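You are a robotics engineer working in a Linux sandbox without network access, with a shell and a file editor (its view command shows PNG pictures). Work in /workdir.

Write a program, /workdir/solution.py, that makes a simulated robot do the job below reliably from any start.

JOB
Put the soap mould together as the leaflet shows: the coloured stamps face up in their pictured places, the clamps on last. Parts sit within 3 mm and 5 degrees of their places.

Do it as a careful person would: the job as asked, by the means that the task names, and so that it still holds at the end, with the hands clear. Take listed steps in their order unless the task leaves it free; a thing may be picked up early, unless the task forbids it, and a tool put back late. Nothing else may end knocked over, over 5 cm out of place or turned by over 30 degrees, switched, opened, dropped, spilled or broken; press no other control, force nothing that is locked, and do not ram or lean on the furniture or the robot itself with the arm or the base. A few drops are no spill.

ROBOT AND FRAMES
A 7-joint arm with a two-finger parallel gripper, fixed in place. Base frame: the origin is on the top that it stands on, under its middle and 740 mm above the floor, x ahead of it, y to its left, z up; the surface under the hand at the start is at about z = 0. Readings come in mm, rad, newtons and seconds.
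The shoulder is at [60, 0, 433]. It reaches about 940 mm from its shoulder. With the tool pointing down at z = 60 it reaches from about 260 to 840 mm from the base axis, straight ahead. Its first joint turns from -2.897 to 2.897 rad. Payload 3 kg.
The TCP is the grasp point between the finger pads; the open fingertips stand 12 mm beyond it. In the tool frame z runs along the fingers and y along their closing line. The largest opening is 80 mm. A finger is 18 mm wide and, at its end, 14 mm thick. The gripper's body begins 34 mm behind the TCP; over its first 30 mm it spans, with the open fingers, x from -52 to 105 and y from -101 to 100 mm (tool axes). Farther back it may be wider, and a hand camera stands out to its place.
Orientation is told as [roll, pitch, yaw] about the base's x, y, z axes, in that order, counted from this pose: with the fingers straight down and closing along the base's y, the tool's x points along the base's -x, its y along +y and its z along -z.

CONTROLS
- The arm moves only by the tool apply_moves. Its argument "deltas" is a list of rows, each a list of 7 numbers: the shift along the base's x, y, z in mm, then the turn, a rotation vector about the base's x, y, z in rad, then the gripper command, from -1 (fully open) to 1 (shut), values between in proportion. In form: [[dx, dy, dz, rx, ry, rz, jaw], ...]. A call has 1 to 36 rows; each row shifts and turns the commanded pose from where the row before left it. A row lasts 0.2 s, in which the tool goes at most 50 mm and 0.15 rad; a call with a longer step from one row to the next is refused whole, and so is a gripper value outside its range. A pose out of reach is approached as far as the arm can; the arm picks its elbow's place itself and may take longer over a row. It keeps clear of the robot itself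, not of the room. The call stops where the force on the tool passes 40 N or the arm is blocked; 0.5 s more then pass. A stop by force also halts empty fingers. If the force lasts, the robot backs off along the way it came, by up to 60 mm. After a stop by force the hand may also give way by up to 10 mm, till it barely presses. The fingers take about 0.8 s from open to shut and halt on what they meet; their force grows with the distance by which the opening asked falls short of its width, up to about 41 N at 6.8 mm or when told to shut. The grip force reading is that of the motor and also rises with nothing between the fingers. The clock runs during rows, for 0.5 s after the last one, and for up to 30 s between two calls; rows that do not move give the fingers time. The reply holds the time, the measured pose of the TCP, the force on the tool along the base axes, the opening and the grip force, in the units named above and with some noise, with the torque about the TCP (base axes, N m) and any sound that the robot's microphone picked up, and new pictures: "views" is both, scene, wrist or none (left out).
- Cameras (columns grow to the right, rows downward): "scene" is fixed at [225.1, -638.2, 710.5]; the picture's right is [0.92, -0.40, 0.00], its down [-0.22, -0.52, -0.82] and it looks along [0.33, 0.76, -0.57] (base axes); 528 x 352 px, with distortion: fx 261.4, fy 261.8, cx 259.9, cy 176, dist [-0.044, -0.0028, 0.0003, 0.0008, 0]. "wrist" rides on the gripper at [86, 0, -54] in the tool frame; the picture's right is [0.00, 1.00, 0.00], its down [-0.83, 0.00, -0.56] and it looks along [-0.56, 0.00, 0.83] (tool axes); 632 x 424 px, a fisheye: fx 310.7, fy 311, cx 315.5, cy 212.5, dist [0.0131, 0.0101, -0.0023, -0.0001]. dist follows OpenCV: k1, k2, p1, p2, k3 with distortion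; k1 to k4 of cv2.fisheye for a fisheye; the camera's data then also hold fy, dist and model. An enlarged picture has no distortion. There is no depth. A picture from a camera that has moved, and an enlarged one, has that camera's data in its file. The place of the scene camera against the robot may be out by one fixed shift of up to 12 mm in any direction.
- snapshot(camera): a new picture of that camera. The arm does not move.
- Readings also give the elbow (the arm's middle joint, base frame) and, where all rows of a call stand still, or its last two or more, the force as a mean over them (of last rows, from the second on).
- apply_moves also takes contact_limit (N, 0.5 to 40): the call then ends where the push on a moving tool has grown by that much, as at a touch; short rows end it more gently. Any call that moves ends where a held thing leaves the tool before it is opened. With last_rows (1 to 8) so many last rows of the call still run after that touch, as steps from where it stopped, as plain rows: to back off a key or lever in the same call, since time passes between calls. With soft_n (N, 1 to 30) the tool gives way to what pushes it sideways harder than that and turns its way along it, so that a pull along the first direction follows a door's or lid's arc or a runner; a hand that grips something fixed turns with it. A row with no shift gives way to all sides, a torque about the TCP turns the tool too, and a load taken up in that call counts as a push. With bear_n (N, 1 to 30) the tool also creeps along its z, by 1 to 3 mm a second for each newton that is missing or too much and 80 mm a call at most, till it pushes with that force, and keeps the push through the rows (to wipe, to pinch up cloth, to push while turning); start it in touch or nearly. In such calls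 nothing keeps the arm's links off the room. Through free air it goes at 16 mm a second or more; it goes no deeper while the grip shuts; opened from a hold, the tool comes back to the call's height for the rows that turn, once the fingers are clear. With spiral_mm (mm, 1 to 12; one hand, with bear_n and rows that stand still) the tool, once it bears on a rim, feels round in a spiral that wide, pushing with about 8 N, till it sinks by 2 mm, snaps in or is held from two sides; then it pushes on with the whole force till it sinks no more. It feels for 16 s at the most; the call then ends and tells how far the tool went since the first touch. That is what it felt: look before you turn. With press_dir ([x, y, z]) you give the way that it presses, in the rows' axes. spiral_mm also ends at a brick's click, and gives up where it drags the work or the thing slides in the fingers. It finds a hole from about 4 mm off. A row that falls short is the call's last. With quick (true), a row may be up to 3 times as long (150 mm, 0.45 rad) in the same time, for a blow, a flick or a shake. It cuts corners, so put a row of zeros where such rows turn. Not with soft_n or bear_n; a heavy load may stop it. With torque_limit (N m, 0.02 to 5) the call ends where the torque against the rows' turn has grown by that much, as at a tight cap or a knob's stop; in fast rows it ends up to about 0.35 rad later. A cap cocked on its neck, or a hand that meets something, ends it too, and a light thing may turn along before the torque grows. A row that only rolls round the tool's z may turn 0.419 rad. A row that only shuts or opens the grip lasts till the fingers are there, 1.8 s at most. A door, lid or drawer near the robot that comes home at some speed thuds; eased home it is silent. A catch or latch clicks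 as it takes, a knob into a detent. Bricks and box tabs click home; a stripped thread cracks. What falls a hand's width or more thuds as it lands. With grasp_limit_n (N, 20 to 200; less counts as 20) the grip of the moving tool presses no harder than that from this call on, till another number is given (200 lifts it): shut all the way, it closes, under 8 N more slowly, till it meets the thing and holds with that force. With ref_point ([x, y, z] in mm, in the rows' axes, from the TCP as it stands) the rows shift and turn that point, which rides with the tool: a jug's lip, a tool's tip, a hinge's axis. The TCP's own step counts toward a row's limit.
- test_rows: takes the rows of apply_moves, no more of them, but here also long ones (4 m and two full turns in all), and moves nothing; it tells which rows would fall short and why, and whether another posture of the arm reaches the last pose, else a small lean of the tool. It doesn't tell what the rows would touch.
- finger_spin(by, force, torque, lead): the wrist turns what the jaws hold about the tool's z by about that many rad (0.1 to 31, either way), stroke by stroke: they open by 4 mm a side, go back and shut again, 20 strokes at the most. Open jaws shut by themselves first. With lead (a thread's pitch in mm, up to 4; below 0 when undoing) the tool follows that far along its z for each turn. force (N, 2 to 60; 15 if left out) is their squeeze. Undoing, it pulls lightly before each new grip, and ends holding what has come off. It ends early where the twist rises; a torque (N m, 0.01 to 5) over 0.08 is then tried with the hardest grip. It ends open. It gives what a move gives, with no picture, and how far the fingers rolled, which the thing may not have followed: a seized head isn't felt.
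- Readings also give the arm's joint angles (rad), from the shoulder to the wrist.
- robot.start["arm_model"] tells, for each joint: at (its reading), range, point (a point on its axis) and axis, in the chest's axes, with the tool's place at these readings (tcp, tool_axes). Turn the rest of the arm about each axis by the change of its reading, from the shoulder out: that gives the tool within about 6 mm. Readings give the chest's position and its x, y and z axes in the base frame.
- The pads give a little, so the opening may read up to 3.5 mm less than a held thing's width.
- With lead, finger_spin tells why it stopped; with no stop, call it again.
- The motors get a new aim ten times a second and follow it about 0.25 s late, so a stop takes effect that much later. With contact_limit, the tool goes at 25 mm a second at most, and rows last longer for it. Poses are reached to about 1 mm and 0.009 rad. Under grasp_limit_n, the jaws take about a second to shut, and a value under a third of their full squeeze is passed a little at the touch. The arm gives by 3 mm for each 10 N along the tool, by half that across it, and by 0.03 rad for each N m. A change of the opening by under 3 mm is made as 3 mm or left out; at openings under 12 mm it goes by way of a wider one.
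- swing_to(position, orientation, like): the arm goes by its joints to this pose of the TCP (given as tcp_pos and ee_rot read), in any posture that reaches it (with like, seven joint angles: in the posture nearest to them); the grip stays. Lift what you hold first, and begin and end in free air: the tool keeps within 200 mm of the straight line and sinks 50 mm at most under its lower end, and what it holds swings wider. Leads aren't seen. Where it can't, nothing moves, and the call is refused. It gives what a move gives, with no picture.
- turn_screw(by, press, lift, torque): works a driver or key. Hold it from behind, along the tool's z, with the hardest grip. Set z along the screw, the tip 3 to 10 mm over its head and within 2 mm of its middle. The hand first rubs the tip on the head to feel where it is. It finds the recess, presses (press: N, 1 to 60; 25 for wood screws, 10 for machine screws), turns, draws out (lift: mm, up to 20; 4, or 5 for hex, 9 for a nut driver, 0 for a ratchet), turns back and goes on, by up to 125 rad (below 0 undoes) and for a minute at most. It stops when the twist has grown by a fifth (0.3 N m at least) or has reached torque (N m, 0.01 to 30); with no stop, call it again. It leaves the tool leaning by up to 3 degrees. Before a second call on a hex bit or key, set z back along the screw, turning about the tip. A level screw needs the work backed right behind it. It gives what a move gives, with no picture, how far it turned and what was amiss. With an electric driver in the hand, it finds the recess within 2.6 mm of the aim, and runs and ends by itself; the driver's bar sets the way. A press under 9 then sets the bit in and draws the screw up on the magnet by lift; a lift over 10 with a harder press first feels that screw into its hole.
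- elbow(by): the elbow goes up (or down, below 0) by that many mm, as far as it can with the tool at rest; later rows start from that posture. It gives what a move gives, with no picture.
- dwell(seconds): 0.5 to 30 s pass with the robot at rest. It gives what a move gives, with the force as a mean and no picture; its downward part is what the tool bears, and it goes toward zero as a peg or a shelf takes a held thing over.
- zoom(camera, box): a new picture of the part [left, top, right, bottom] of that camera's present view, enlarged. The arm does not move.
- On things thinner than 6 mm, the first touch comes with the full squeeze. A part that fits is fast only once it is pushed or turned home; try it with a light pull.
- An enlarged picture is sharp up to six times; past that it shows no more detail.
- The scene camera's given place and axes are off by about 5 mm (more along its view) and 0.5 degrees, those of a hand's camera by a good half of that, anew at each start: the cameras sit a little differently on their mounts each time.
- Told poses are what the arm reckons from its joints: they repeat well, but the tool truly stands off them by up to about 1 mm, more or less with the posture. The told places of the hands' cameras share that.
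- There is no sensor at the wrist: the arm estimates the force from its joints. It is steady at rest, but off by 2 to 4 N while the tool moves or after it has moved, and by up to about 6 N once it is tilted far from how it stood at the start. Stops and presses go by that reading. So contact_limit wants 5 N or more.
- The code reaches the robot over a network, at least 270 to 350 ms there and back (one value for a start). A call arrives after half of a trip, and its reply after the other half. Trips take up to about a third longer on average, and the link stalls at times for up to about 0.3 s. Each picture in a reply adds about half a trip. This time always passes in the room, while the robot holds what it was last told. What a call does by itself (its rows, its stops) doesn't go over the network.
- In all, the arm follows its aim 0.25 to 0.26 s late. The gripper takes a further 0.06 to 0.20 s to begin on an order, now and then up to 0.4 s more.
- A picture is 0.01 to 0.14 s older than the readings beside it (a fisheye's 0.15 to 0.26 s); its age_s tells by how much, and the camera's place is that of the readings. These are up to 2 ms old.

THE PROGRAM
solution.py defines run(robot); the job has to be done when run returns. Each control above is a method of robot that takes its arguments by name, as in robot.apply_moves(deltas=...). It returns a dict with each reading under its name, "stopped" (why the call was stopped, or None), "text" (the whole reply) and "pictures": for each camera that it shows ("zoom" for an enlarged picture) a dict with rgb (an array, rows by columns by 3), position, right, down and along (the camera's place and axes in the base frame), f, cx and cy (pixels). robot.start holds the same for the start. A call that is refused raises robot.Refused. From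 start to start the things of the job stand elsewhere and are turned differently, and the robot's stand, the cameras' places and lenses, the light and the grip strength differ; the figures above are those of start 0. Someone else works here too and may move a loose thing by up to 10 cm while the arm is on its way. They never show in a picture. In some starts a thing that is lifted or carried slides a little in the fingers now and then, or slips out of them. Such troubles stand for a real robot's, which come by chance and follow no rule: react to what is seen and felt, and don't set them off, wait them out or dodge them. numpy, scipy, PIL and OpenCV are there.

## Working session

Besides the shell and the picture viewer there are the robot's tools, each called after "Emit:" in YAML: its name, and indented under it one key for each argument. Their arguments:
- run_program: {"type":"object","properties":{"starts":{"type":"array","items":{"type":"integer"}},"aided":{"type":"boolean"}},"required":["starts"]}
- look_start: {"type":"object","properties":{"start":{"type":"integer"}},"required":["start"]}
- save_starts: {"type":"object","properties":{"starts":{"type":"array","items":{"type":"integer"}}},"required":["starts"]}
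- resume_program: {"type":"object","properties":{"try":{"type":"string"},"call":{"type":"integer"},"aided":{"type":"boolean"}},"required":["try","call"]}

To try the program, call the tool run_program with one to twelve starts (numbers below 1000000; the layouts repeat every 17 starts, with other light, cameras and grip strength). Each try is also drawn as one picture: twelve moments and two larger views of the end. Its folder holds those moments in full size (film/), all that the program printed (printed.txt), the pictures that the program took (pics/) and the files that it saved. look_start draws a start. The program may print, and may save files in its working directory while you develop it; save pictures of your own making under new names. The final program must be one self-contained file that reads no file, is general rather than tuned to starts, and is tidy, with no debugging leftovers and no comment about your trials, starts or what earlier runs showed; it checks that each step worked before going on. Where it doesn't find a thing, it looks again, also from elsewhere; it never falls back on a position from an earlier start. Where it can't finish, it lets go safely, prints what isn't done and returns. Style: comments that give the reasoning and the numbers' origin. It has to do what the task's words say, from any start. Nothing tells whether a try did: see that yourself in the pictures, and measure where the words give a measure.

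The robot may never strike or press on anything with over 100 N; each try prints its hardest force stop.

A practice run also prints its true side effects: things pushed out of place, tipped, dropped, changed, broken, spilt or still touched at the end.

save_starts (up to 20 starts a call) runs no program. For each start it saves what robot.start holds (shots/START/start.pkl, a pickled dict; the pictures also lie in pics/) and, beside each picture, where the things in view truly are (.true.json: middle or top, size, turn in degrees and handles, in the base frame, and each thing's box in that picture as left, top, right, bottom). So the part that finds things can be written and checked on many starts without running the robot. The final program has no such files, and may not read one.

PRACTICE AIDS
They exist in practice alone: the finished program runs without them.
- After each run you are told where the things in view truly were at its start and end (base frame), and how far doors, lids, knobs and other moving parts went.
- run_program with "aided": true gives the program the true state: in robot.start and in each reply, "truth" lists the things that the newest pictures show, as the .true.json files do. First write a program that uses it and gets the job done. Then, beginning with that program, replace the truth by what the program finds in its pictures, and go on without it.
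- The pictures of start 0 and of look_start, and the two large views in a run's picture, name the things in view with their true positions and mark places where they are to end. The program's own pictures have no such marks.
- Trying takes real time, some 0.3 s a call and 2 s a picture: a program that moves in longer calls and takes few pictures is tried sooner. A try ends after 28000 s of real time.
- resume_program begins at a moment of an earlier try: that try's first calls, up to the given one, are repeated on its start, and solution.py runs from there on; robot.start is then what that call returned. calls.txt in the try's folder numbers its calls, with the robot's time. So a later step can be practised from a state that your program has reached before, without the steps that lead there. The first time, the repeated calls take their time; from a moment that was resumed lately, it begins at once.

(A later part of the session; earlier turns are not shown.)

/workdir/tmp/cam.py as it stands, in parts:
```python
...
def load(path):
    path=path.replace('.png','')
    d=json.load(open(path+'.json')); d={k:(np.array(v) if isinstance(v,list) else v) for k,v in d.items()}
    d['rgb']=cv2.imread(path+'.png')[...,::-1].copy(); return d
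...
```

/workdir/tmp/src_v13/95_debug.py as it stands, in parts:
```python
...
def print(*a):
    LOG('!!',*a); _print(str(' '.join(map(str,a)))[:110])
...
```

```bash
cd /workdir && cat src/60_parts.py | sed -n 1,360p
```

```text
# ---------------------------------------------------------------- finding, taking and seating parts

# The tries at a rim: mm of circling, and mm aside along and across the part in case the pictures mislead.
# Circles of 1.3 mm find a groove from 2 mm off; wider ones press too hard on its walls.
TRIES = ((.8, 0, 0), (1.3, 0, 0), (1.3, 1.5, 0), (1.3, -1.5, 0), (1.3, 0, 1.3), (1.3, 0, -1.3))
PECK = 7.5             # mm under a rim at which a picture tells whether a part has passed it
SEATED = .55           # a seated part shows about 0.8 of its edges, an empty seat under 0.4 of them
TRUE_SEAT = 2.8        # mm that a seated part's corners may seem to be off; the job allows 3
ATTEMPTS = 16          # at one place; a part that lies badly needs up to four, and every slip one more
UPRIGHT = [np.eye(3)]
ON_END = [turn(1, -math.pi / 2), turn(1, math.pi / 2)]


def astray(part, target):
    """How far the part's furthest corner is from where it belongs."""
    corners = part.shape.corners()
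    return np.linalg.norm(apply(part.pose, corners) - apply(target.pose, corners), axis=1).max()


def ways_up(part):
    """The six level ways that a part may lie, the most like its present one first."""
    return sorted((turn(0, flip) @ way for way in WAYS_UP for flip in (0, math.pi)), key=lambda way: -way[2] @ part.pose[2, :3])


class Assembler(Hand):
    def __init__(self, robot):
        super().__init__(robot)
        self.base = Thing('base', np.eye(4))
        self.steps = leaflet_steps(self.base)
        self.places = [place for step in self.steps for place in step]
        self.misses = 0                  # how often in a row a part was looked for in vain

    # ------------------------------------------------------------ finding

    def survey(self):
        """Looks over the table from two rings of poses, 400 mm up, and learns how the camera sits."""
        arm, room, views = self.arm, self.room, []
        room.things = []
        self.check(arm.move(shifted(arm.aim, [0, 0, max(0, 400 - arm.aim[2, 3])]), step=40))
        for radius, pitch, bearings in ((360, 38, (85, 50, 17, -17, -50, -85)), (530, 16, (-60, -25, 10, 45, 78))):
            for bearing in bearings:
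                tool = tool_pose(from_polar(radius, bearing * DEG, 400), bearing * DEG, pitch * DEG)
                self.travel(tool, arm.model.solve(tool))
                views.append(self.look())
        self.camera.table = table_colour(views)
        room.find_table(views)
        room.scan(views, SHOULDER, 1050, FAMILIES[:2])
        if not room.all('base'):
            self.search('base')
        base = self.base
        base.pose = room.all('base')[0].pose
        corners = apply(base.pose, base.shape.corners())
        close = [self.look_at(apply(base.pose, .7 * base.shape.corners()), 290, [twist]) for twist in (-90, 0, 90, 180)]
        room.things = room.without(*room.all('base'))
        agreed = calibrate(base, close + [sketch.view for sketch in best_sketches(corners, room.sketch(views), 3)], room.things)
        LOG(f'cal {agreed:.2f}', base.pose[:3, 3], TW(np.eye(4), self.camera.offset))
        if agreed < .5:
            raise Trouble('the views of the base disagree')
        room.things = [base]
        DUMP('survey', self, *views, *close)
        room.scan(views + close, SHOULDER, 1050)
        self.clues = [(kind, None, rest.pose[:3, 3]) for kind in REST_OF for rest in room.all(REST_OF[kind])]
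        LOG('  lacks', [colour or kinds[0] for kinds, colour in FAMILIES if room.lacks(kinds, colour)])

    def examine(self, points, height, slant=0):
        """Looks at the points from two sides, and brings the room up to date round them.  Returns the views.

        The first look is from straight above, unless a slant (mm) is asked.  After a miss, the looks are from elsewhere.
        """
        views, tall = [], max(0, np.ptp(points[:, 2]) - 80)      # what stands tall shows best from beside
        for twist, aside in ((0, max(slant, 50 * (self.misses > 0))), (90, 70)):
            twist += 37 * self.misses
            with contextlib.suppress(Trouble):
                views.append(self.look_at(points, height, (twist, twist - 180), aside + tall))
        if views:
            DUMP('examine', self, *views)
            for thing in self.room.review(views):
                LOG('  gone', thing.name, thing.pose[:3, 3])
                self.forget(thing)
            self.room.scan(views, points.mean(0), 430, focus=90)
        return views

    def look_round(self, spot):
        self.examine(np.array([[x, y, 0] for x in (-90, 90) for y in (-90, 90)]) + [*spot[:2], 10], 270)

    def follow_clues(self):
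        """Looks for what was lost from sight even before it is needed, since the hand has to keep off it."""
        clues, self.clues = self.clues, []
        for kind, colour, spot in clues:
            if self.room.lacks([kind], colour):
                self.look_round(spot)

    def search(self, kind, colour=None):
        """Looks for such a thing at its rest, and then all over the table, beginning where one was last seen."""
        room = self.room
        first = [thing.pose[:3, 3] for thing in room.forgotten if (thing.kind, thing.colour) == (kind, colour)][-1:]
        first += [rest.pose[:3, 3] for rest in room.all(REST_OF.get(kind))]
        spots = [from_polar(radius, bearing * DEG, 0) for radius, step in ((260, 55), (490, 31), (720, 22))
                 for bearing in range(-110, 111, step)]
        spots.sort(key=lambda spot: np.linalg.norm(spot - (first or [SHOULDER])[0]))
        for spot in first + [spot for spot in spots if inside(room.outline, spot) > 40]:
            self.look_round(spot)
            if room.loose(kind, colour):
                return
        self.misses += 1
        raise Trouble(f'no {colour or kind} is to be seen')

    def inspect(self, part):
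        """Finds the part anew from close by, and returns it as it then appears."""
        room = self.room
        self.forget(part)
        on_edge = part.kind == 'stamp' and abs(part.pose[2, 2]) < .6          # from above it then shows next to nothing
        views = self.examine(apply(part.pose, part.shape.corners(12)), 220, 70 * on_edge)
        seen = min(room.loose(part.kind, part.colour), default=None,
                   key=lambda thing: np.linalg.norm(thing.pose[:3, 3] - part.pose[:3, 3]))
        if not seen or np.linalg.norm(seen.pose[:3, 3] - part.pose[:3, 3]) > 40:
            self.misses += 1
            raise Trouble(f'the {part.name} is not where it was')
        self.misses = 0
        seen.pose = shifted(seen.pose, [0, 0, max(0, seen.shape.size.min() / 2 - seen.pose[2, 3])])
        if seen.kind == 'stamp':
            turn_like(seen, part)                # on edge, its motif cannot be read
            if abs(seen.pose[2, 2]) > .6:
                close = self.enlarge(views[-1], apply(seen.pose, seen.shape.corners()))
                refine(seen, views + [close], room.without(seen), (2, 1))
                turn_to_motif(seen, close)
        LOG(f'  inspect {seen.score:.2f}', seen.pose[:3, 3], 'up', seen.pose[2, :3], TW(part.pose, seen.pose))
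        TRUE(self, seen)
        return seen

    # ------------------------------------------------------------ taking

    def borrow(self, part, targets_for):
        """Takes up a part before its turn, if it can be brought to one of its targets.  Returns the plan, or None."""
        plan = self.planner.plan(part, targets_for(part))
        if plan:
            part = self.inspect(part)
            plan = self.planner.plan(part, targets_for(part))
        if plan:
            LOG('  borrow', part.name, f'{plan.cost:.1f}', plan.grip.tool[:3, 3], plan.target.pose[:3, 3], *plan.target.stroke)
            self.pick(plan)
        return plan

    def sweep(self, thing, shifts):
        """Pushes a thing by one of the (cost, shift), with a plank for a blade: that reaches under the robot's plate.

        Returns whether there was room to do so.
        """
        planks = [part for kind in ('end', 'clamp', 'side') for part in self.room.loose(kind) if abs(part.pose[2, 2]) > .98]
        plans = (self.borrow(plank, lambda blade: self.planner.strokes(blade, thing, shifts)) for plank in planks)
        target = next((plan.target for plan in plans if plan), None)
        if not target:
            return False
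        self.bring(target)
        way, entry = self.way, target.pose @ inverse(self.held.local)
        start, end = (shifted(entry, shift) for shift in target.stroke)
        # The hand leaves by the way that it came, from wherever it may be stopped.
        for stop, back in ((entry, []), (start, [entry]), (end, [start, entry])):
            self.way = Way([entry] * 2 + back + way.poses[1:], way.joints)
            stopped = self.arm.move(stop, step=5, contact_limit=PUSH)
            LOG('  stroke', self.arm.pose[:3, 3], self.arm.reply['ft_force'], stopped)
            self.check(stopped)
        push = target.stroke[1] - target.stroke[0]
        thing.pose = shifted(thing.pose, push - BLADE_GAP * unit(push))
        self.put_away()
        return True

    def shove(self, thing, shifts):
        """Pushes a thing by one of the (cost, shift) with the shut fingers.  Returns whether there was room to do so."""
        arm = self.arm
        way, end = self.planner.shove(thing, shifts) or (None, None)
        if way:
            start = way.poses[0]
            LOG('  shove', thing.name, start[:3, 3], end[:3, 3], start[:3, 2])
            self.travel(way.poses[-1], way.joints)
            arm.set_opening(0)
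            self.descend(way)
            self.check(arm.move(start, step=3, contact_limit=TOUCH))
            arm.move(end, step=5, contact_limit=PUSH)
            push = arm.pose[:3, 3] - start[:3, 3]
            LOG('  pushed', push, arm.reply['ft_force'], arm.reply['stopped'])
            thing.pose = shifted(thing.pose, (push - BLADE_GAP * unit(push)) * [1, 1, 0])
            arm.move(start, step=5, contact_limit=PUSH)
        return bool(way)

    def clear_round(self, thing):
        """Moves away the nearest loose part that can be moved."""
        parts = [part for part in self.room.without(thing) if part.kind in RIMS and not part.carrier
                 and part.shape.size[1] > THIN and part.hull.gap(thing.hull, 200) < 200]
        for part in sorted(parts, key=lambda part: part.hull.gap(thing.hull, 200)):
            plan = self.borrow(part, lambda part: self.planner.free_spots(part, [ways_up(part)[0]], thing.pose[:3, 3]))
            if plan:
                return self.put(plan.target)
        raise Trouble(f'the {thing.name} cannot be reached')

    def unblock(self, part):
        """Makes room for the hand round a part that it cannot take where it lies."""
        planner, stamp, shifts = self.planner, part.kind == 'stamp', []
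        now, away = planner.openness(part, np.zeros(3)), planner.resting_places(part, ways_up(part)[:1])
        # A plank goes straight only along its own axes, and it is enough if one of its ends comes free.
        for shift in planner.slides(part, (30, 60, 90, 130, 180, 230), 10 if stamp else 90):
            freed = not stamp and self.leading_on(part, [Target(shifted(part.pose, shift))], away)
            gain = planner.openness(part, shift) - now + 15 * bool(freed)
            if gain > 10:
                shifts.append((np.linalg.norm(shift) / 60 - gain / 8, shift))
        lying = lowest(part.hull) < 3 and highest(part.hull) < 60
        if not lying or not (stamp and self.sweep(part, shifts) or self.shove(part, shifts)):
            self.clear_round(part)

    def make_room(self):
        """Slides the base out if the mould would meet the robot's plate, by less than the 50 mm that count as out of place."""
        def gap(shift):
            return min(SHAPES[place.kind].hull.at(shifted(base.pose @ place.seats[0], shift)).gap(UNDER_PLATE) for place in self.places)

        base, home = self.base, self.base.pose
        for _ in range(5):
            if gap(np.zeros(3)) > 3:
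                return
            with self.attempt('making room'):
                self.put_away()
                self.follow_clues()
                shifts = [(-gap(shift) / 3, shift) for shift in self.planner.slides(base, range(10, 41, 10), 90)
                          if gap(shift) > 5 and np.linalg.norm(base.pose[:3, 3] + shift - home[:3, 3]) < 42]
                if not self.sweep(base, shifts):
                    self.clear_round(base)
            self.find_base()

    def pick(self, plan):
        arm, part, grip = self.arm, plan.part, plan.grip
        arm.opening = plan.opening
        self.travel(plan.fetch.poses[-1], plan.fetch.joints)
        self.descend(plan.fetch)
        before, view = part.pose, self.look()
        DUMP('near', self, view)
        # From straight above, a wide search may take one edge for another; so it is the last resort.
        for reaches in ((1.6, 1), (5, 2.5, 1.2)):
            score = refine(part, [view], self.room.without(part), reaches)
            LOG(f'  near {score:.2f}', TW(before, part.pose))
            if score > SURE:
                break
            part.pose = before
        else:
            raise Trouble(f'the {part.name} is not under the hand')
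        tool = part.pose @ grip.tool
        tool[2, 3] += max(0, .6 - lowest(finger_boxes(arm.opening).at(tool)))
        self.settle_on(shifted(tool, [0, 0, min(grip.bite + 8, arm.aim[2, 3] - tool[2, 3])]))
        stopped = arm.move(tool, step=3, contact_limit=TOUCH + 3)
        if stopped and arm.pose[2, 3] - tool[2, 3] > 2:
            raise Trouble(f'the fingers met something on the way to the {part.name}: {stopped}')
        self.grasp(plan)

    def grasp(self, plan):
        arm, part, grip = self.arm, plan.part, plan.grip
        arm.set_opening(0)
        LOG('  width', arm.width)
        # The pads give, so the opening reads up to 3.5 mm under the part's width.
        if not -min(3.6, grip.width / 2) < arm.width - grip.width < 1.5:
            arm.set_opening(plan.opening)
            raise Trouble(f'the fingers missed the {part.name}')
        self.held, self.grip, self.held_at = part, grip, arm.pose[:3, 3]
        part.ride(arm)

    # ------------------------------------------------------------ measuring

    def measure_held(self, view, doubt=False):
        """Finds the part in the fingers, where it may have slid or turned between the pads.

        Only its edges count, since its colour is lost in the hand's shadow.
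        """
        held, others = self.held, self.room.without(self.held)
        across = abs(held.local[1, :3]) > .7

        def trial(shift, sink, pivot, reach):
            thing = Thing(held.kind, self.arm.pose @ pose((shift, 0, sink), turn(1, pivot * DEG)) @ held.local, held.colour)
            unknown = Unknown(thing, 'local', np.r_[np.where(across, .7, reach * .6), np.where(across, reach / 100, .008)])
            probes = fit([thing], [view], [unknown], others, [r for r in (5, 2, 1) if r <= reach])
            return agreement(thing, probes), thing

        DUMP('held', self, view)
        score, best = trial(0, 0, 0, 2)
        LOG(f'  held {score:.2f}', TW(held.pose, best.pose))
        if doubt or score < .72:
            # Another hold has to be possible, and the further it is from the last, the better it has to explain the picture.
            for shift, sink, pivot in itertools.product((0, -7, 7, -15, 15), (0, 6), (0, -8, 8, -20, 20)):
                other, thing = trial(shift, sink, pivot, 5)
                change = twist_between(held.pose, thing.pose)
                other -= .03 + .007 * np.linalg.norm(change[:3]) + .2 * np.linalg.norm(change[3:])
                if other > score and lowest(thing.hull) > -3 and thing.boxes.gap(boxes_of(others), 0) > -3:
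                    score, best = other, thing
            LOG(f'  held again {score:.2f}', TW(held.pose, best.pose))
        held.pose = best.pose
        TRUE(self, held)
        return score

    def measure(self, holder, view, reaches):
        """Fits the base (or a rest) and all that is seated on it to one picture, and returns each one's agreement."""
        filled = [place for place in self.places if place.part and place.holder is holder]
        seated = [place.part for place in filled]
        unknowns = [Unknown(holder, 'local', [reaches[0] / 2, reaches[0] / 2, .7, .002, .002, reaches[0] / 400])]
        unknowns[0].prior = pose([*holder.pose[:2, 3], holder.shape.size[2] / 2], turn(2, yaw_of(holder.pose)))
        for place in filled:
            place.part.local = place.tried.seat
            unknowns.append(Unknown(place.part, 'local', [.3, .3, .15, .004, .001, .003]))
        probes = fit([holder] + seated, [view], unknowns, self.room.without(holder, *seated), reaches)
        SAVE(view, probes)
        return {thing: agreement(thing, probes) for thing in [holder] + seated}

    def locate(self, holder, view):
        """Whether the view shows the holder about where it was.  A poor fit may have taken a groove for an edge, and is tried from beside."""
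        before, best = holder.pose, (.42, holder.pose)
        for x, y in ((0, 0), (0, 6), (0, -6), (6, 0), (-6, 0)):
            holder.pose = nudged(before, [x, y, 0, 0, 0, 0])
            scores = [score for score in self.measure(holder, view, (6, 3, 1.5)).values() if score] or [0]
            best = max(best, ((scores[0] + np.mean(scores)) / 2, holder.pose), key=lambda trial: trial[0])
            if best[0] > .55:
                break
        holder.pose = best[1]
        LOG(f'  locate {best[0]:.2f}', x, y, TW(before, holder.pose))
        return best[1] is not before

    def find_base(self):
        room, base = self.room, self.base
        views = [self.look_at(apply(base.pose, base.shape.corners()), 380, twists) for twists in ((0, 180), (90, -90))]
        things = room.things
        room.things = [thing for thing in things if thing is not base and thing.carrier is not base]
        room.scan(views, base.pose[:3, 3], 300, FAMILIES[1:2])
        LOG('  found base', room.all('base') and TW(base.pose, room.all('base')[0].pose))
        found = (room.all('base') + [base])[0].pose
        # If its label is hidden, the base may seem turned about the mould's middle; a push does not turn it so far.
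        base.pose = found if found[:3, 0] @ base.pose[:3, 0] > 0 else found @ pose((0, 2 * MOULD_Y, 0), turn(2, math.pi))
        room.things = things
        for view in views:
            self.locate(base, view)

    @staticmethod
    def misfit(part, target):
        """How far the part's lower corners stand above, and beside, where they belong."""
        meant = apply(target.pose, part.shape.corners())
        off = (apply(part.pose, part.shape.corners()) - meant)[meant[:, 2] < target.pose[2, 3]]
        return off[:, 2].max(), np.linalg.norm(off[:, :2], axis=1).max()

    # ------------------------------------------------------------ putting

    def way_to(self, target, slacks=(1.5, 0)):
        """The way by which the held part is brought to the target, to be let go higher by one of the slacks; or None."""
        obstacles = self.planner.obstacles(self.held)
        return next(filter(None, (self.planner.bring(self.held, self.grip, target, obstacles, slack) for slack in slacks)), None)

    def bring(self, target):
        """Carries the held part down to just over the target, checking both on the way."""
        part, slacks = self.held, (1.5, 0) if target.place or target.stroke else (5, 1.5, 0)
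        way = self.way_to(target, slacks)
        if not way:
            raise Trouble(f'the {part.name} cannot be brought there in this grip')
        self.travel(way.poses[-1], way.joints)
        view = self.look()
        if self.measure_held(view) < .45 and target.place:
            raise Trouble(f'the {part.name} has shifted in the fingers')
```

```bash
cd /workdir && sed -n 360,700p src/60_parts.py
```

```text
            raise Trouble(f'the {part.name} has shifted in the fingers')
        self.grip = Grip(inverse(part.local), self.grip.width, self.grip.bite)
        if target.place and not self.locate(target.place.holder, view):
            self.find_base()
            raise Trouble(f'the {target.place.holder.name} is not where it was')
        way = self.way_to(target, slacks)
        if not way:
            raise Trouble(f'the {part.name} has slid too far in the fingers')
        self.descend(way)

    def lower(self, tool):
        """Goes down till the held part stands on the table, which it should do at this pose.

        If the fingertips would get there as soon, they stay 3 mm up and the part drops the rest.
        """
        tips = lowest(finger_boxes(self.arm.width).at(tool))
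        if not self.arm.move(shifted(tool, [0, 0, 3 - tips * (tips < 2)]), step=2.5, contact_limit=TOUCH) and tips >= 2:
            self.feel_down(shifted(tool, [0, 0, -10]))
        self.check()

    def insert(self, target, sway, along, across):
        """One try at lowering the held part past the rims of its place.  Where it catches, it is lifted again."""
        part, place, arm = self.held, target.place, self.arm

        def tool(height, along=0, across=0):
            return shifted(nudged(target.pose, [along, across, 0, 0, 0, 0]) @ inverse(part.local), [0, 0, height])

        def lies_under(height, doubt=False):
            view = self.look()
            self.measure_held(view, doubt)
            self.measure(place.holder, view, (3, 1.5, .9))
            above, beside = self.misfit(part, target)
            LOG(f'  try {sway, along, across} above {above:.1f}/{height:.1f} beside {beside:.1f}', TW(target.pose, part.pose), arm.reply['stopped'] and 'stop', arm.reply['ft_force'])
            return above < height and beside < 3

        self.settle_on(tool(place.rims[0] + HOVER))
        lies_under(np.inf, doubt=sway > TRIES[0][0])
        if np.linalg.norm(twist_between(self.grip.tool, inverse(part.local))[3:]) > 7 * DEG:
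            raise Trouble(f'the {part.name} has turned in the fingers')
        self.settle_on(tool(place.rims[0] + 4))
        for rim in place.rims:
            end = max(rim - PECK, place.drop)
            if not arm.move(tool(rim + 1.5), step=2.5, contact_limit=TOUCH):
                self.feel_down(tool(end, along, across), sway, part.shape.size[0] / 2)
            self.check()
            if not lies_under(max((rim + end) / 2, 1.8)):
                break
        else:
            if end == place.drop:
                return True
            arm.move(tool(place.drop), step=2.5, contact_limit=TOUCH)
            self.check()
            if lies_under(place.drop + 4):
                return True
        self.check(arm.move(shifted(arm.aim, [0, 0, max(2, tool(place.rims[0] + 3)[2, 3] - arm.aim[2, 3])]), step=8))
        return False

    def let_go(self):
        part = self.held
        part.ride(None)
        self.held, part.free = None, True
        self.arm.set_opening(self.grip.width + 2 * ROOM_TO_LEAVE)

    def put(self, target):
        """Brings the held part to the target and opens the fingers there."""
        part = self.held
        self.bring(target)
        if target.place:
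            target.place.tried = target
            if not any(self.insert(target, *manner) for manner in TRIES):
                target.place.tried = None
                target.place.balks += 1
                raise Trouble(f'the {part.name} does not go in')
        else:
            self.lower(target.pose @ inverse(part.local))
        self.let_go()
        part.pose = pose([*part.pose[:2, 3], target.pose[2, 3]], target.pose[:3, :3])

    def seat(self, target):
        """Puts the held part into its place in the mould, and makes sure that it sits there."""
        part, place = self.held, target.place
        self.put(target)
        self.check(self.arm.move(shifted(self.arm.aim, [0, 0, self.way.poses[1][2, 3] - self.arm.aim[2, 3]]), step=9))
        view = self.look()
        DUMP('confirm', self, view)
        self.measure(self.base, view, (4, 2, 1))
        score, seen = self.sighting(target, [view])
        if score > SEATED and astray(seen, target) < TRUE_SEAT:
            self.room.things = self.room.without(part)
            self.count_in(seen, target)
        self.withdraw()
        if not place.part:
            raise Trouble(f'the {place.name} does not sit in its place')

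    def first_handy(self, targets):
        """One of the targets to which the held part can be brought."""
        return next((target for target in self.room.random.permutation(targets) if self.way_to(target)), None)

    def regrip(self, spot, place):
        """Stands the held divider on the table and takes it anew, as suits the place, without letting it fall over.

        That also levels it, and tells how deep it is in the fingers, which pictures of so thin a thing hardly do.
        """
        part, arm = self.held, self.arm
        self.put(spot)
        plan = self.planner.plan(part, targets_in(place), closing=self.grip.tool[:3, 1])
        if not plan:
            self.grasp(Plan(part, self.grip, arm.opening, spot, self.way, 0))
            raise Trouble(f'the {part.name} cannot be taken better')
        tool = part.pose @ plan.grip.tool
        # The hand rights itself early on its way along the divider, so that it clears the divider's top.
        arm.move(pose(.7 * arm.aim[:3, 3] + .3 * tool[:3, 3], tool[:3, :3]), tool, step=4, contact_limit=TOUCH)
        self.way = plan.fetch
        self.grasp(plan)
        return plan

    # ------------------------------------------------------------ checking

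    def sighting(self, target, views):
        """How well the views show a part at the target, and that part.  A plank may also lean or hang there."""
        place = target.place
        hull = SHAPES[place.kind].hull.at(target.pose)
        foot = pose([*target.pose[:2, 3], lowest(hull)], target.pose[:3, :3])
        others = self.room.without(place.part, *self.room.parts_in(hull))

        def trial(lean, lift, sigma):
            frame = shifted(foot @ pose(rotation=turn(0, lean * DEG)) @ inverse(foot) @ target.pose, [0, 0, lift])
            part = Thing(place.kind, frame, place.colour, free=True)
            return agreement(part, fit([part], views, [Unknown(part, 'local', sigma)], others, (2, 1))), part

        best = trial(0, 0, [.4, .4, .4, .012, .003, .004])         # the sigmas of a part within its play
        if place.kind == 'stamp':
            # An empty pocket has much the same edges as a stamp, but not its colour.
            best = best[0] * min(1, 2 * own_colour(best[1], views, boxes_of(others))), best[1]
        elif best[0] < .8:
            for lean, lift in ((4, 0), (-4, 0), (8, 0), (-8, 0), (0, 4), (0, 8), (0, 12), (0, 16)):
                score, part = trial(lean, lift, [.5, 1, 1.5, .03, .015, .004])
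                if score - .08 > best[0] and part.pose[2, 3] > target.pose[2, 3] - 1:
                    best = score - .08, part
        LOG(f'  sight {place.name} {best[0]:.2f} {astray(best[1], target):.1f}', TW(target.pose, best[1].pose) if astray(best[1], target) > 2 else '')
        return best

    def count_in(self, part, target):
        part.ride(self.base)
        self.room.things = self.room.without(part) + [part]
        target.place.part, target.place.tried = part, target

    def audit(self):
        """Looks into the mould.  What leans or hangs is righted, and what is not there counts as missing."""
        base, room, views, askew = self.base, self.room, [], []
        # From two opposite corners the height of every plank shows.  The hand can turn to one such pair at least.
        corner = (math.degrees(yaw_of(base.pose) - polar(base.pose[:3, 3])[1]) + 135) % 90 - 90
        for twist in (corner, corner + 180):
            views.append(self.look_at(apply(base.pose, .75 * base.shape.corners() + [0, 0, 20]), 240, [twist], 80))
            if not self.locate(base, views[-1]):
                self.find_base()
                raise Trouble('the base is not where it was')
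        DUMP('audit', self, *views)
        mould = [base] + [place.part for place in self.places if place.part]
        fit(mould, views, [Unknown(view, 'error', [.7, .7, .7, .002, .002, .002]) for view in views], room.without(*mould), (2, 1))
        # Between the dividers the stamps lie in deep shade, and nothing can move them any more.
        walled = any(place.part for place in self.places if place.kind == 'long divider')
        for place in [place for place in self.places if place.tried and not (walled and place.kind == 'stamp')]:
            target = place.tried
            score, part = self.sighting(target, views)
            # It takes more to doubt a part that was seen in its place before.
            if score < (LEAST_EDGES if place.part else SURE):
                if place.part:
                    self.forget(place.part)
                place.part = place.tried = None
                continue
            room.things = room.without(place.part, *room.parts_in(part.hull)) + [part]
            place.part = None
            if astray(part, target) < TRUE_SEAT:
                self.count_in(part, target)
            else:
                askew.append((part, target))
        for part, target in askew:
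            self.right(part, target)

    def right(self, part, target):
        """Takes hold of a part that is askew in its place, and eases it home without lifting it."""
        place = target.place
        place.nudges += 1
        plan = place.nudges <= 3 and self.planner.plan(part, [target])
        if not plan:
            # It is then taken out and put in afresh, unless later parts are built on it.
            if not any(later.part for later in self.places[self.places.index(place):] if later.kind != place.kind):
                place.tried = None
            return
        LOG('  right', part.name, plan.grip.tool[:3, 3], plan.grip.bite)
        self.pick(plan)
        self.arm.move(target.pose @ inverse(part.local), step=2, contact_limit=TOUCH + 3)
        self.check()
        self.let_go()
        self.withdraw()

    # ------------------------------------------------------------ one place

    def choose(self, place, refused):
        """Finds a loose part for the place from close by; of two, one that has fallen on the mould, or else the handier."""
        if not self.room.loose(place.kind, place.colour):
            self.search(place.kind, place.colour)
        parts = self.room.loose(place.kind, place.colour)
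        mould = boxes_of(thing for thing in self.room.things if self.base in (thing, thing.carrier))
        parts = [part for part in parts if part.hull.gap(mould) < 3] or parts
        if len(parts) > 1:
            plans = [self.planner.plan(part, targets_in(place), refused) for part in parts]
            parts = [parts[np.argmin([plan.cost if plan else np.inf for plan in plans])]]
        return self.inspect(parts[0])

    def leading_on(self, part, spots, targets, refused=(), dearest=np.inf):
        """Those spots from which the part could be taken on to one of the targets, by a grip that costs less than the dearest."""
        frame, good = part.pose, []
        for spot in spots:
            part.pose = spot.pose
            onward = self.planner.plan(part, targets, refused)
            if onward and onward.grip.cost < dearest:
                spot.cost += onward.cost
                good.append(spot)
        part.pose = frame
        return good

    def plan_for(self, part, place, refused):
        """A plan that seats the part, or else brings it to where a better grip can be had; or None."""
        planner = self.planner
        plan = planner.plan(part, targets_in(place), refused)
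        if plan and (plan.grip.cost < 2 or place.eased):
            return plan
        upright = self.leading_on(part, planner.free_spots(part, UPRIGHT), targets_in(place), refused, plan.grip.cost - 1 if plan else np.inf)
        # No one grip brings a plank from its flat side to its edge: it is first stood on its end.
        # Where the hand has no room to lean for that, the plank is carried into the open as it lies.
        stood = planner.resting_places(part, ON_END)
        elsewhere = [spot for spot in planner.resting_places(part, ways_up(part)[:1])
                     if np.linalg.norm(spot.pose[:3, 3] - part.pose[:3, 3]) > 100]
        return (planner.plan(part, upright, refused) or plan
                or planner.plan(part, self.leading_on(part, stood, upright, refused), refused)
                or planner.plan(part, elsewhere, refused)
                or planner.plan(part, [] if on_end(part.pose) else stood, refused))

    def advance(self, place, refused):
        """Seats a part in the place, or else moves one to where it can be taken better."""
        self.withdraw()
        # After two balks the part may be upside down, or the mould askew, so both are looked at afresh.
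        afresh = place.balks > 1 and self.held and self.first_handy(self.planner.resting_places(self.held, UPRIGHT))
        if self.held and self.grip.width < THIN and not afresh:
            spot = self.first_handy(self.planner.free_spots(self.held, UPRIGHT))
            if spot:
                return self.seat(self.regrip(spot, place).target)
        self.put_away()
        # After a try, a part may be in the place after all; the search by colour would miss wood on wood.
        if place.tried or afresh:
            place.balks = 0
            return self.audit()
        self.follow_clues()
        part = self.choose(place, refused)
        target = min(targets_in(place), key=lambda target: astray(part, target))
        if astray(part, target) < TRUE_SEAT:
            return self.count_in(part, target)
        plan = self.plan_for(part, place, refused)
        if not plan:
            return self.unblock(part)
        LOG(f'  plan {plan.cost:.1f}', 'seat' if plan.target.place is place else 'aside', plan.grip.tool[:3, 3], f'lean {np.degrees(np.arccos(-(part.pose @ plan.grip.tool)[2, 2])):.0f} bite', plan.grip.bite)
        refused.append(plan.grip)
        self.pick(plan)
        if plan.target.place is place:
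            self.seat(plan.target)
        elif plan.grip.width < THIN and not plan.target.place:
            self.seat(self.regrip(plan.target, place).target)
        else:
            self.put(plan.target)
            refused.clear()
            place.eased = plan.target.pose[2, 2] > .5

    def put_away(self):
        """Frees the hand: what it holds is put where it will stay, as nearly as can be the way up it is."""
        self.withdraw()
        if self.held:
            targets = (self.first_handy(self.planner.resting_places(self.held, [way])) for way in ways_up(self.held))
            target = next(filter(None, targets), None)
            if not target:
                raise Trouble(f'there is nowhere to put the {self.held.name}')
            self.put(target)
            self.withdraw()
        self.arm.set_opening(FULL_OPENING)

    def release(self):
        """Ends with the hand empty and clear of everything."""
        for _ in range(3):
            with self.attempt('freeing the hand'):
                return self.put_away()
        # What cannot be put away is set down where it is.
        arm = self.arm
        if self.held:
            arm.move(shifted(arm.aim, [0, 0, -lowest(self.body().at(arm.pose))]), step=2.5, contact_limit=TOUCH)
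            self.let_go()
        arm.move(shifted(arm.aim, [0, 0, max(0, TRAVEL_Z - arm.aim[2, 3])]), step=9, contact_limit=2 * TOUCH)

    @contextlib.contextmanager
    def attempt(self, what):
        """Reports a step that fails, so that it can be tried again.  A picture that shows nothing of use leaves a fit without data."""
        try:
            yield
        except (Trouble, self.robot.Refused, ValueError, IndexError) as trouble:
            LOG(__import__('traceback').format_exc()) if isinstance(trouble, (ValueError, IndexError)) and not isinstance(trouble, self.robot.Refused) else 0
            print(f'{what}: {trouble}')

    def fill(self, place):
        refused = []
        for _ in range(ATTEMPTS):
            if not place.part:
                with self.attempt(place.name):
                    self.advance(place, refused)
        return place.part

    def prepare(self):
        for _ in range(3):
            with self.attempt('survey'):
                self.survey()
                self.make_room()
                return True
        return False

    def work_through(self, due):
        """Fills the places, then looks the whole mould over and does again what is amiss.  Returns whether all is well."""
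        for _ in range(4):
            for place in due:
                place.part or LOG(place.name, f"t={self.arm.reply['t']:.0f}")
                if not self.fill(place):
                    return False
            with self.attempt('looking the mould over'):
                self.audit()
                if all(place.part for place in due):
                    return True
        return False

    def assemble(self):
        """Follows the leaflet, step by step.  Returns whether the mould is together."""
        return self.prepare() and all(self.work_through(self.places[:self.places.index(step[-1]) + 1]) for step in self.steps)
```

Emit:
run_program:
  starts: [167,168,178,181,190,171]

```text
start 167: the program ran to its end; ended at 1239 s after 564 calls; force stops 0; side effects: none; picture: runs/063_start167/film.png
truly, at the start (base frame, mm): pink soap stamp middle [332.0, -37.0, 6.0], turned -177.0 degrees; orange soap stamp middle [264.0, 11.0, 6.0], turned -103.0 degrees; yellow soap stamp middle [396.0, -196.0, 6.0], turned -150.0 degrees; green soap stamp middle [289.0, -171.0, 6.0], turned -104.0 degrees; purple soap stamp middle [461.0, 111.0, 6.0], turned 79.0 degrees; blue soap stamp middle [450.0, 289.0, 6.0], turned -87.0 degrees; dark mould clamp middle [87.0, 396.0, 14.0], turned 63.0 degrees; dark mould clamp middle [290.0, 572.0, 20.0], turned -101.0 degrees; long divider middle [374.0, 502.0, 29.0], turned -101.0 degrees; mould side middle [421.0, 493.0, 33.0], turned -101.0 degrees; mould side middle [468.0, 483.0, 33.0], turned 79.0 degrees; short divider middle [410.0, -60.0, 29.0], turned -94.0 degrees; short divider middle [452.0, -63.0, 29.0], turned -94.0 degrees; mould end middle [494.0, -66.0, 29.0], turned -94.0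 degrees; mould end middle [614.0, -174.0, 23.0], turned -169.0 degrees; slotted rest middle [374.0, 502.0, 10.0], turned -101.0 degrees
truly, at the end (base frame, mm): pink soap stamp middle [326.0, 256.0, 26.0], turned -90.0 degrees; orange soap stamp middle [326.0, 200.0, 26.0], turned 90.0 degrees; yellow soap stamp middle [326.0, 144.0, 26.0], turned -90.0 degrees; green soap stamp middle [250.0, 256.0, 26.0], turned -90.0 degrees; purple soap stamp middle [250.0, 200.0, 26.0], turned -90.0 degrees; blue soap stamp middle [250.0, 144.0, 26.0], turned -90.0 degrees; dark mould clamp middle [288.0, 92.0, 62.0], turned -180.0 degrees; dark mould clamp middle [288.0, 309.0, 62.0], turned -180.0 degrees; long divider middle [287.0, 200.0, 47.0], turned -90.0 degrees; mould side middle [208.0, 200.0, 43.0], turned -90.0 degrees; mould side middle [368.0, 200.0, 43.0], turned 90.0 degrees; short divider middle [287.0, 172.0, 47.0], turned -180.0 degrees; short divider middle [287.0, 228.0, 47.0], turned 0.0 degrees; mould end middle [287.0, 112.0, 47.0], turned 0.0 degrees; mould end middle [287.0, 288.0, 47.0], turned -180.0 degrees; soap mould base middle [284.0, 200.0, 12.0], turned -90.0 degrees
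orange stamp: the orange stamp slipped out
The mould is together.

start 168: the program ran to its end; ended at 1273 s after 567 calls; force stops 0; side effects: none; picture: runs/063_start168/film.png
truly, at the start (base frame, mm): pink soap stamp middle [487.0, -234.0, 6.0], turned -176.0 degrees; orange soap stamp middle [183.0, -43.0, 6.0], turned -120.0 degrees; yellow soap stamp middle [217.0, -142.0, 6.0], turned -91.0 degrees; green soap stamp middle [152.0, -221.0, 6.0], turned -122.0 degrees; purple soap stamp middle [345.0, -215.0, 6.0], turned 161.0 degrees; blue soap stamp middle [318.0, -77.0, 6.0], turned -68.0 degrees; dark mould clamp middle [168.0, 394.0, 14.0], turned -165.0 degrees; dark mould clamp middle [496.0, 537.0, 14.0], turned 101.0 degrees; long divider middle [313.0, 552.0, 29.0], turned -105.0 degrees; mould side middle [360.0, 540.0, 33.0], turned -105.0 degrees; mould side middle [406.0, 528.0, 33.0], turned 75.0 degrees; short divider middle [411.0, -61.0, 29.0], turned -92.0 degrees; short divider middle [453.0, -63.0, 29.0], turned -92.0 degrees; mould end middle [438.0, 176.0, 23.0], turned -84.0 degrees; mould end middle [506.0, 135.0, 23.0], turned -97.0 degrees; slotted rest middle [474.0, -64.0, 10.0], turned -92.0 degrees
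truly, at the end (base frame, mm): pink soap stamp middle [326.0, 256.0, 26.0], turned -90.0 degrees; orange soap stamp middle [326.0, 200.0, 26.0], turned 90.0 degrees; yellow soap stamp middle [326.0, 144.0, 26.0], turned -90.0 degrees; green soap stamp middle [250.0, 256.0, 26.0], turned -90.0 degrees; purple soap stamp middle [250.0, 200.0, 26.0], turned -90.0 degrees; blue soap stamp middle [250.0, 144.0, 26.0], turned -90.0 degrees; dark mould clamp middle [288.0, 309.0, 62.0], turned -180.0 degrees; dark mould clamp middle [287.0, 91.0, 62.0], turned -180.0 degrees; long divider middle [288.0, 200.0, 47.0], turned 90.0 degrees; mould side middle [208.0, 200.0, 43.0], turned -90.0 degrees; mould side middle [368.0, 200.0, 43.0], turned 90.0 degrees; short divider middle [287.0, 228.0, 47.0], turned -180.0 degrees; short divider middle [288.0, 172.0, 47.0], turned -180.0 degrees; mould end middle [287.0, 288.0, 47.0], turned 180.0 degrees; mould end middle [288.0, 112.0, 47.0], turned 0.0 degrees; soap mould base middle [284.0, 200.0, 12.0], turned -90.0 degrees
short divider: the short divider slipped out
clamp: the clamp does not sit in its place
The mould is together.

start 178: the program ran to its end; ended at 1214 s after 542 calls; force stops 0; side effects: none; picture: runs/063_start178/film.png
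truly, at the start (base frame, mm): pink soap stamp middle [176.0, -506.0, 6.0], turned 72.0 degrees; orange soap stamp middle [437.0, -212.0, 6.0], turned -55.0 degrees; yellow soap stamp middle [135.0, -216.0, 6.0], turned -146.0 degrees; green soap stamp middle [23.0, -290.0, 6.0], turned 88.0 degrees; purple soap stamp middle [379.0, -300.0, 6.0], turned -19.0 degrees; blue soap stamp middle [246.0, -236.0, 6.0], turned 40.0 degrees; dark mould clamp middle [507.0, 327.0, 14.0], turned 9.0 degrees; dark mould clamp middle [623.0, 189.0, 19.0], turned 57.0 degrees; long divider middle [631.0, 113.0, 29.0], turned -122.0 degrees; mould side middle [671.0, 87.0, 33.0], turned -122.0 degrees; mould side middle [712.0, 61.0, 33.0], turned 58.0 degrees; short divider middle [223.0, -343.0, 29.0], turned -135.0 degrees; short divider middle [253.0, -373.0, 29.0], turned -135.0 degrees; mould end middle [410.0, -529.0, 23.0], turned -111.0 degrees; mould end middle [312.0, -432.0, 29.0], turned -135.0 degrees; soap mould base middle [343.0, -60.0, 12.0], turned -135.0 degrees
truly, at the end (base frame, mm): pink soap stamp middle [411.0, -49.0, 26.0], turned 45.0 degrees; orange soap stamp middle [372.0, -89.0, 26.0], turned -135.0 degrees; yellow soap stamp middle [332.0, -129.0, 26.0], turned -135.0 degrees; green soap stamp middle [358.0, 4.0, 26.0], turned -135.0 degrees; purple soap stamp middle [318.0, -35.0, 26.0], turned -135.0 degrees; blue soap stamp middle [279.0, -74.0, 26.0], turned -135.0 degrees; dark mould clamp middle [267.0, -139.0, 62.0], turned 135.0 degrees; dark mould clamp middle [422.0, 15.0, 62.0], turned 135.0 degrees; long divider middle [345.0, -62.0, 47.0], turned -135.0 degrees; mould side middle [288.0, -6.0, 43.0], turned -135.0 degrees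; mould side middle [401.0, -119.0, 43.0], turned 45.0 degrees; short divider middle [325.0, -82.0, 47.0], turned -45.0 degrees; short divider middle [364.0, -42.0, 47.0], turned -45.0 degrees; mould end middle [282.0, -124.0, 47.0], turned -45.0 degrees; mould end middle [407.0, 0.0, 47.0], turned 135.0 degrees; soap mould base middle [342.0, -60.0, 12.0], turned -135.0 degrees
The mould is together.

start 181: the program ran to its end; ended at 1540 s after 645 calls; force stops 0; side effects: none; picture: runs/063_start181/film.png
truly, at the start (base frame, mm): pink soap stamp middle [485.0, 54.0, 6.0], turned 113.0 degrees; orange soap stamp middle [295.0, -251.0, 6.0], turned 169.0 degrees; yellow soap stamp middle [631.0, -50.0, 6.0], turned 84.0 degrees; green soap stamp middle [219.0, -191.0, 6.0], turned -73.0 degrees; purple soap stamp middle [267.0, -24.0, 6.0], turned -57.0 degrees; blue soap stamp middle [454.0, -224.0, 6.0], turned -138.0 degrees; dark mould clamp middle [184.0, 524.0, 14.0], turned 64.0 degrees; dark mould clamp middle [351.0, 526.0, 20.0], turned -77.0 degrees; long divider middle [398.0, 537.0, 29.0], turned -77.0 degrees; mould side middle [444.0, 548.0, 33.0], turned -77.0 degrees; mould side middle [491.0, 559.0, 33.0], turned 103.0 degrees; short divider middle [412.0, -91.0, 29.0], turned -89.0 degrees; short divider middle [454.0, -91.0, 29.0], turned -89.0 degrees; mould end middle [496.0, -91.0, 29.0], turned -89.0 degrees; mould end middle [538.0, -90.0, 29.0], turned -89.0 degrees; soap mould base middle [284.0, 200.0, 12.0], turned -90.0 degrees
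truly, at the end (base frame, mm): pink soap stamp middle [326.0, 256.0, 26.0], turned 90.0 degrees; orange soap stamp middle [326.0, 200.0, 26.0], turned -90.0 degrees; yellow soap stamp middle [326.0, 144.0, 26.0], turned -90.0 degrees; green soap stamp middle [250.0, 256.0, 26.0], turned -90.0 degrees; purple soap stamp middle [250.0, 200.0, 26.0], turned -90.0 degrees; blue soap stamp middle [250.0, 144.0, 26.0], turned -90.0 degrees; dark mould clamp middle [288.0, 309.0, 62.0], turned -180.0 degrees; dark mould clamp middle [288.0, 91.0, 62.0], turned 0.0 degrees; long divider middle [288.0, 200.0, 47.0], turned -90.0 degrees; mould side middle [208.0, 200.0, 43.0], turned -90.0 degrees; mould side middle [368.0, 200.0, 43.0], turned 90.0 degrees; short divider middle [288.0, 228.0, 47.0], turned 0.0 degrees; short divider middle [288.0, 172.0, 47.0], turned -180.0 degrees; mould end middle [288.0, 288.0, 47.0], turned -180.0 degrees; mould end middle [288.0, 112.0, 47.0], turned 0.0 degrees; soap mould base middle [284.0, 200.0, 12.0], turned -90.0 degrees
side: the side is not where it was
end: the end slipped out
The mould is together.

start 190: the program ran to its end; ended at 1543 s after 667 calls; force stops 0; side effects: none; picture: runs/063_start190/film.png
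truly, at the start (base frame, mm): pink soap stamp middle [257.0, -184.0, 6.0], turned -4.0 degrees; orange soap stamp middle [175.0, 43.0, 6.0], turned 176.0 degrees; yellow soap stamp middle [177.0, -99.0, 6.0], turned 85.0 degrees; green soap stamp middle [371.0, -175.0, 6.0], turned -42.0 degrees; purple soap stamp middle [581.0, 15.0, 6.0], turned 99.0 degrees; blue soap stamp middle [270.0, -64.0, 6.0], turned -78.0 degrees; dark mould clamp middle [-6.0, 369.0, 14.0], turned -1.0 degrees; dark mould clamp middle [248.0, 567.0, 20.0], turned -90.0 degrees; long divider middle [296.0, 567.0, 29.0], turned -90.0 degrees; mould side middle [344.0, 566.0, 33.0], turned -90.0 degrees; mould side middle [392.0, 566.0, 33.0], turned 90.0 degrees; short divider middle [350.0, -35.0, 29.0], turned -90.0 degrees; short divider middle [392.0, -35.0, 29.0], turned -90.0 degrees; mould end middle [454.0, 236.0, 23.0], turned -69.0 degrees; mould end middle [549.0, -125.0, 6.0], turned -2.0 degrees; slotted rest middle [413.0, -35.0, 10.0], turned -90.0 degrees
truly, at the end (base frame, mm): pink soap stamp middle [313.0, 305.0, 26.0], turned 89.0 degrees; orange soap stamp middle [313.0, 249.0, 26.0], turned -90.0 degrees; yellow soap stamp middle [312.0, 193.0, 26.0], turned -90.0 degrees; green soap stamp middle [237.0, 306.0, 26.0], turned -90.0 degrees; purple soap stamp middle [237.0, 250.0, 26.0], turned -90.0 degrees; blue soap stamp middle [237.0, 194.0, 26.0], turned -90.0 degrees; dark mould clamp middle [275.0, 359.0, 62.0], turned 0.0 degrees; dark mould clamp middle [274.0, 141.0, 62.0], turned 0.0 degrees; long divider middle [274.0, 249.0, 47.0], turned -90.0 degrees; mould side middle [195.0, 250.0, 43.0], turned -90.0 degrees; mould side middle [355.0,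 250.0, 43.0], turned 90.0 degrees; short divider middle [274.0, 222.0, 47.0], turned 0.0 degrees; short divider middle [275.0, 278.0, 47.0], turned 0.0 degrees; mould end middle [275.0, 338.0, 47.0], turned 180.0 degrees; mould end middle [274.0, 162.0, 47.0], turned 180.0 degrees; soap mould base middle [271.0, 250.0, 12.0], turned -90.0 degrees
making room: the end has slid too far in the fingers
yellow stamp: the yellow stamp is not under the hand
The mould is together.

start 171: the program ran to its end; ended at 1216 s after 546 calls; force stops 0; side effects: none; picture: runs/063_start171/film.png
truly, at the start (base frame, mm): pink soap stamp middle [335.0, 84.0, 6.0], turned 74.0 degrees; orange soap stamp middle [303.0, 143.0, 6.0], turned -88.0 degrees; yellow soap stamp middle [357.0, 209.0, 6.0], turned -176.0 degrees; green soap stamp middle [455.0, -45.0, 6.0], turned 92.0 degrees; purple soap stamp middle [582.0, 17.0, 6.0], turned 147.0 degrees; blue soap stamp middle [221.0, -32.0, 6.0], turned 38.0 degrees; dark mould clamp middle [102.0, 721.0, 14.0], turned -113.0 degrees; dark mould clamp middle [324.0, 717.0, 20.0], turned -83.0 degrees; long divider middle [371.0, 724.0, 29.0], turned -83.0 degrees; mould side middle [419.0, 730.0, 33.0], turned -83.0 degrees; mould side middle [467.0, 736.0, 33.0], turned 97.0 degrees; short divider middle [416.0, 127.0, 29.0], turned -93.0 degrees; short divider middle [458.0, 125.0, 29.0], turned -93.0 degrees; mould end middle [477.0, 330.0, 23.0], turned 117.0 degrees; mould end middle [661.0, 84.0, 23.0], turned -104.0 degrees; slotted rest middle [479.0, 124.0, 10.0], turned -93.0 degrees
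truly, at the end (base frame, mm): pink soap stamp middle [326.0, 456.0, 26.0], turned -90.0 degrees; orange soap stamp middle [326.0, 400.0, 26.0], turned 90.0 degrees; yellow soap stamp middle [326.0, 344.0, 26.0], turned -90.0 degrees; green soap stamp middle [250.0, 456.0, 26.0], turned -90.0 degrees; purple soap stamp middle [250.0, 400.0, 26.0], turned -90.0 degrees; blue soap stamp middle [250.0, 344.0, 26.0], turned -90.0 degrees; dark mould clamp middle [288.0, 509.0, 62.0], turned 0.0 degrees; dark mould clamp middle [288.0, 291.0, 62.0], turned 0.0 degrees; long divider middle [287.0, 400.0, 47.0], turned -90.0 degrees; mould side middle [208.0, 400.0, 43.0], turned -90.0 degrees; mould side middle [368.0, 400.0, 43.0], turned 90.0 degrees; short divider middle [288.0, 428.0, 47.0], turned 180.0 degrees; short divider middle [288.0, 372.0, 47.0], turned -180.0 degrees; mould end middle [288.0, 488.0, 47.0], turned 180.0 degrees; mould end middle [288.0, 312.0, 47.0], turned 0.0 degrees; soap mould base middle [285.0, 400.0, 12.0], turned -90.0 degrees
The mould is together.
```

```bash
cd /workdir; cp solution.py tmp/solution_v13.py; ls runs/063_start190 | head -20; cat runs/063_start190/printed.txt; grep -n "^3 \|^3:" tmp/list.txt | head -3 | cut -c1-400; python3 - <<'E'
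import json,glob
for f in sorted(glob.glob('/workdir/shots/3/pics/*.true.json'))[:1]:
    d=json.load(open(f))
    for t in (d if isinstance(d,list) else d.get('things',d)):
        if 'base' in str(t.get('name')): print(t)
E
```

```text
calls.txt
film
film.png
pics
printed.txt
solution.py
making room: the end has slid too far in the fingers
yellow stamp: the yellow stamp is not under the hand
The mould is together.
```

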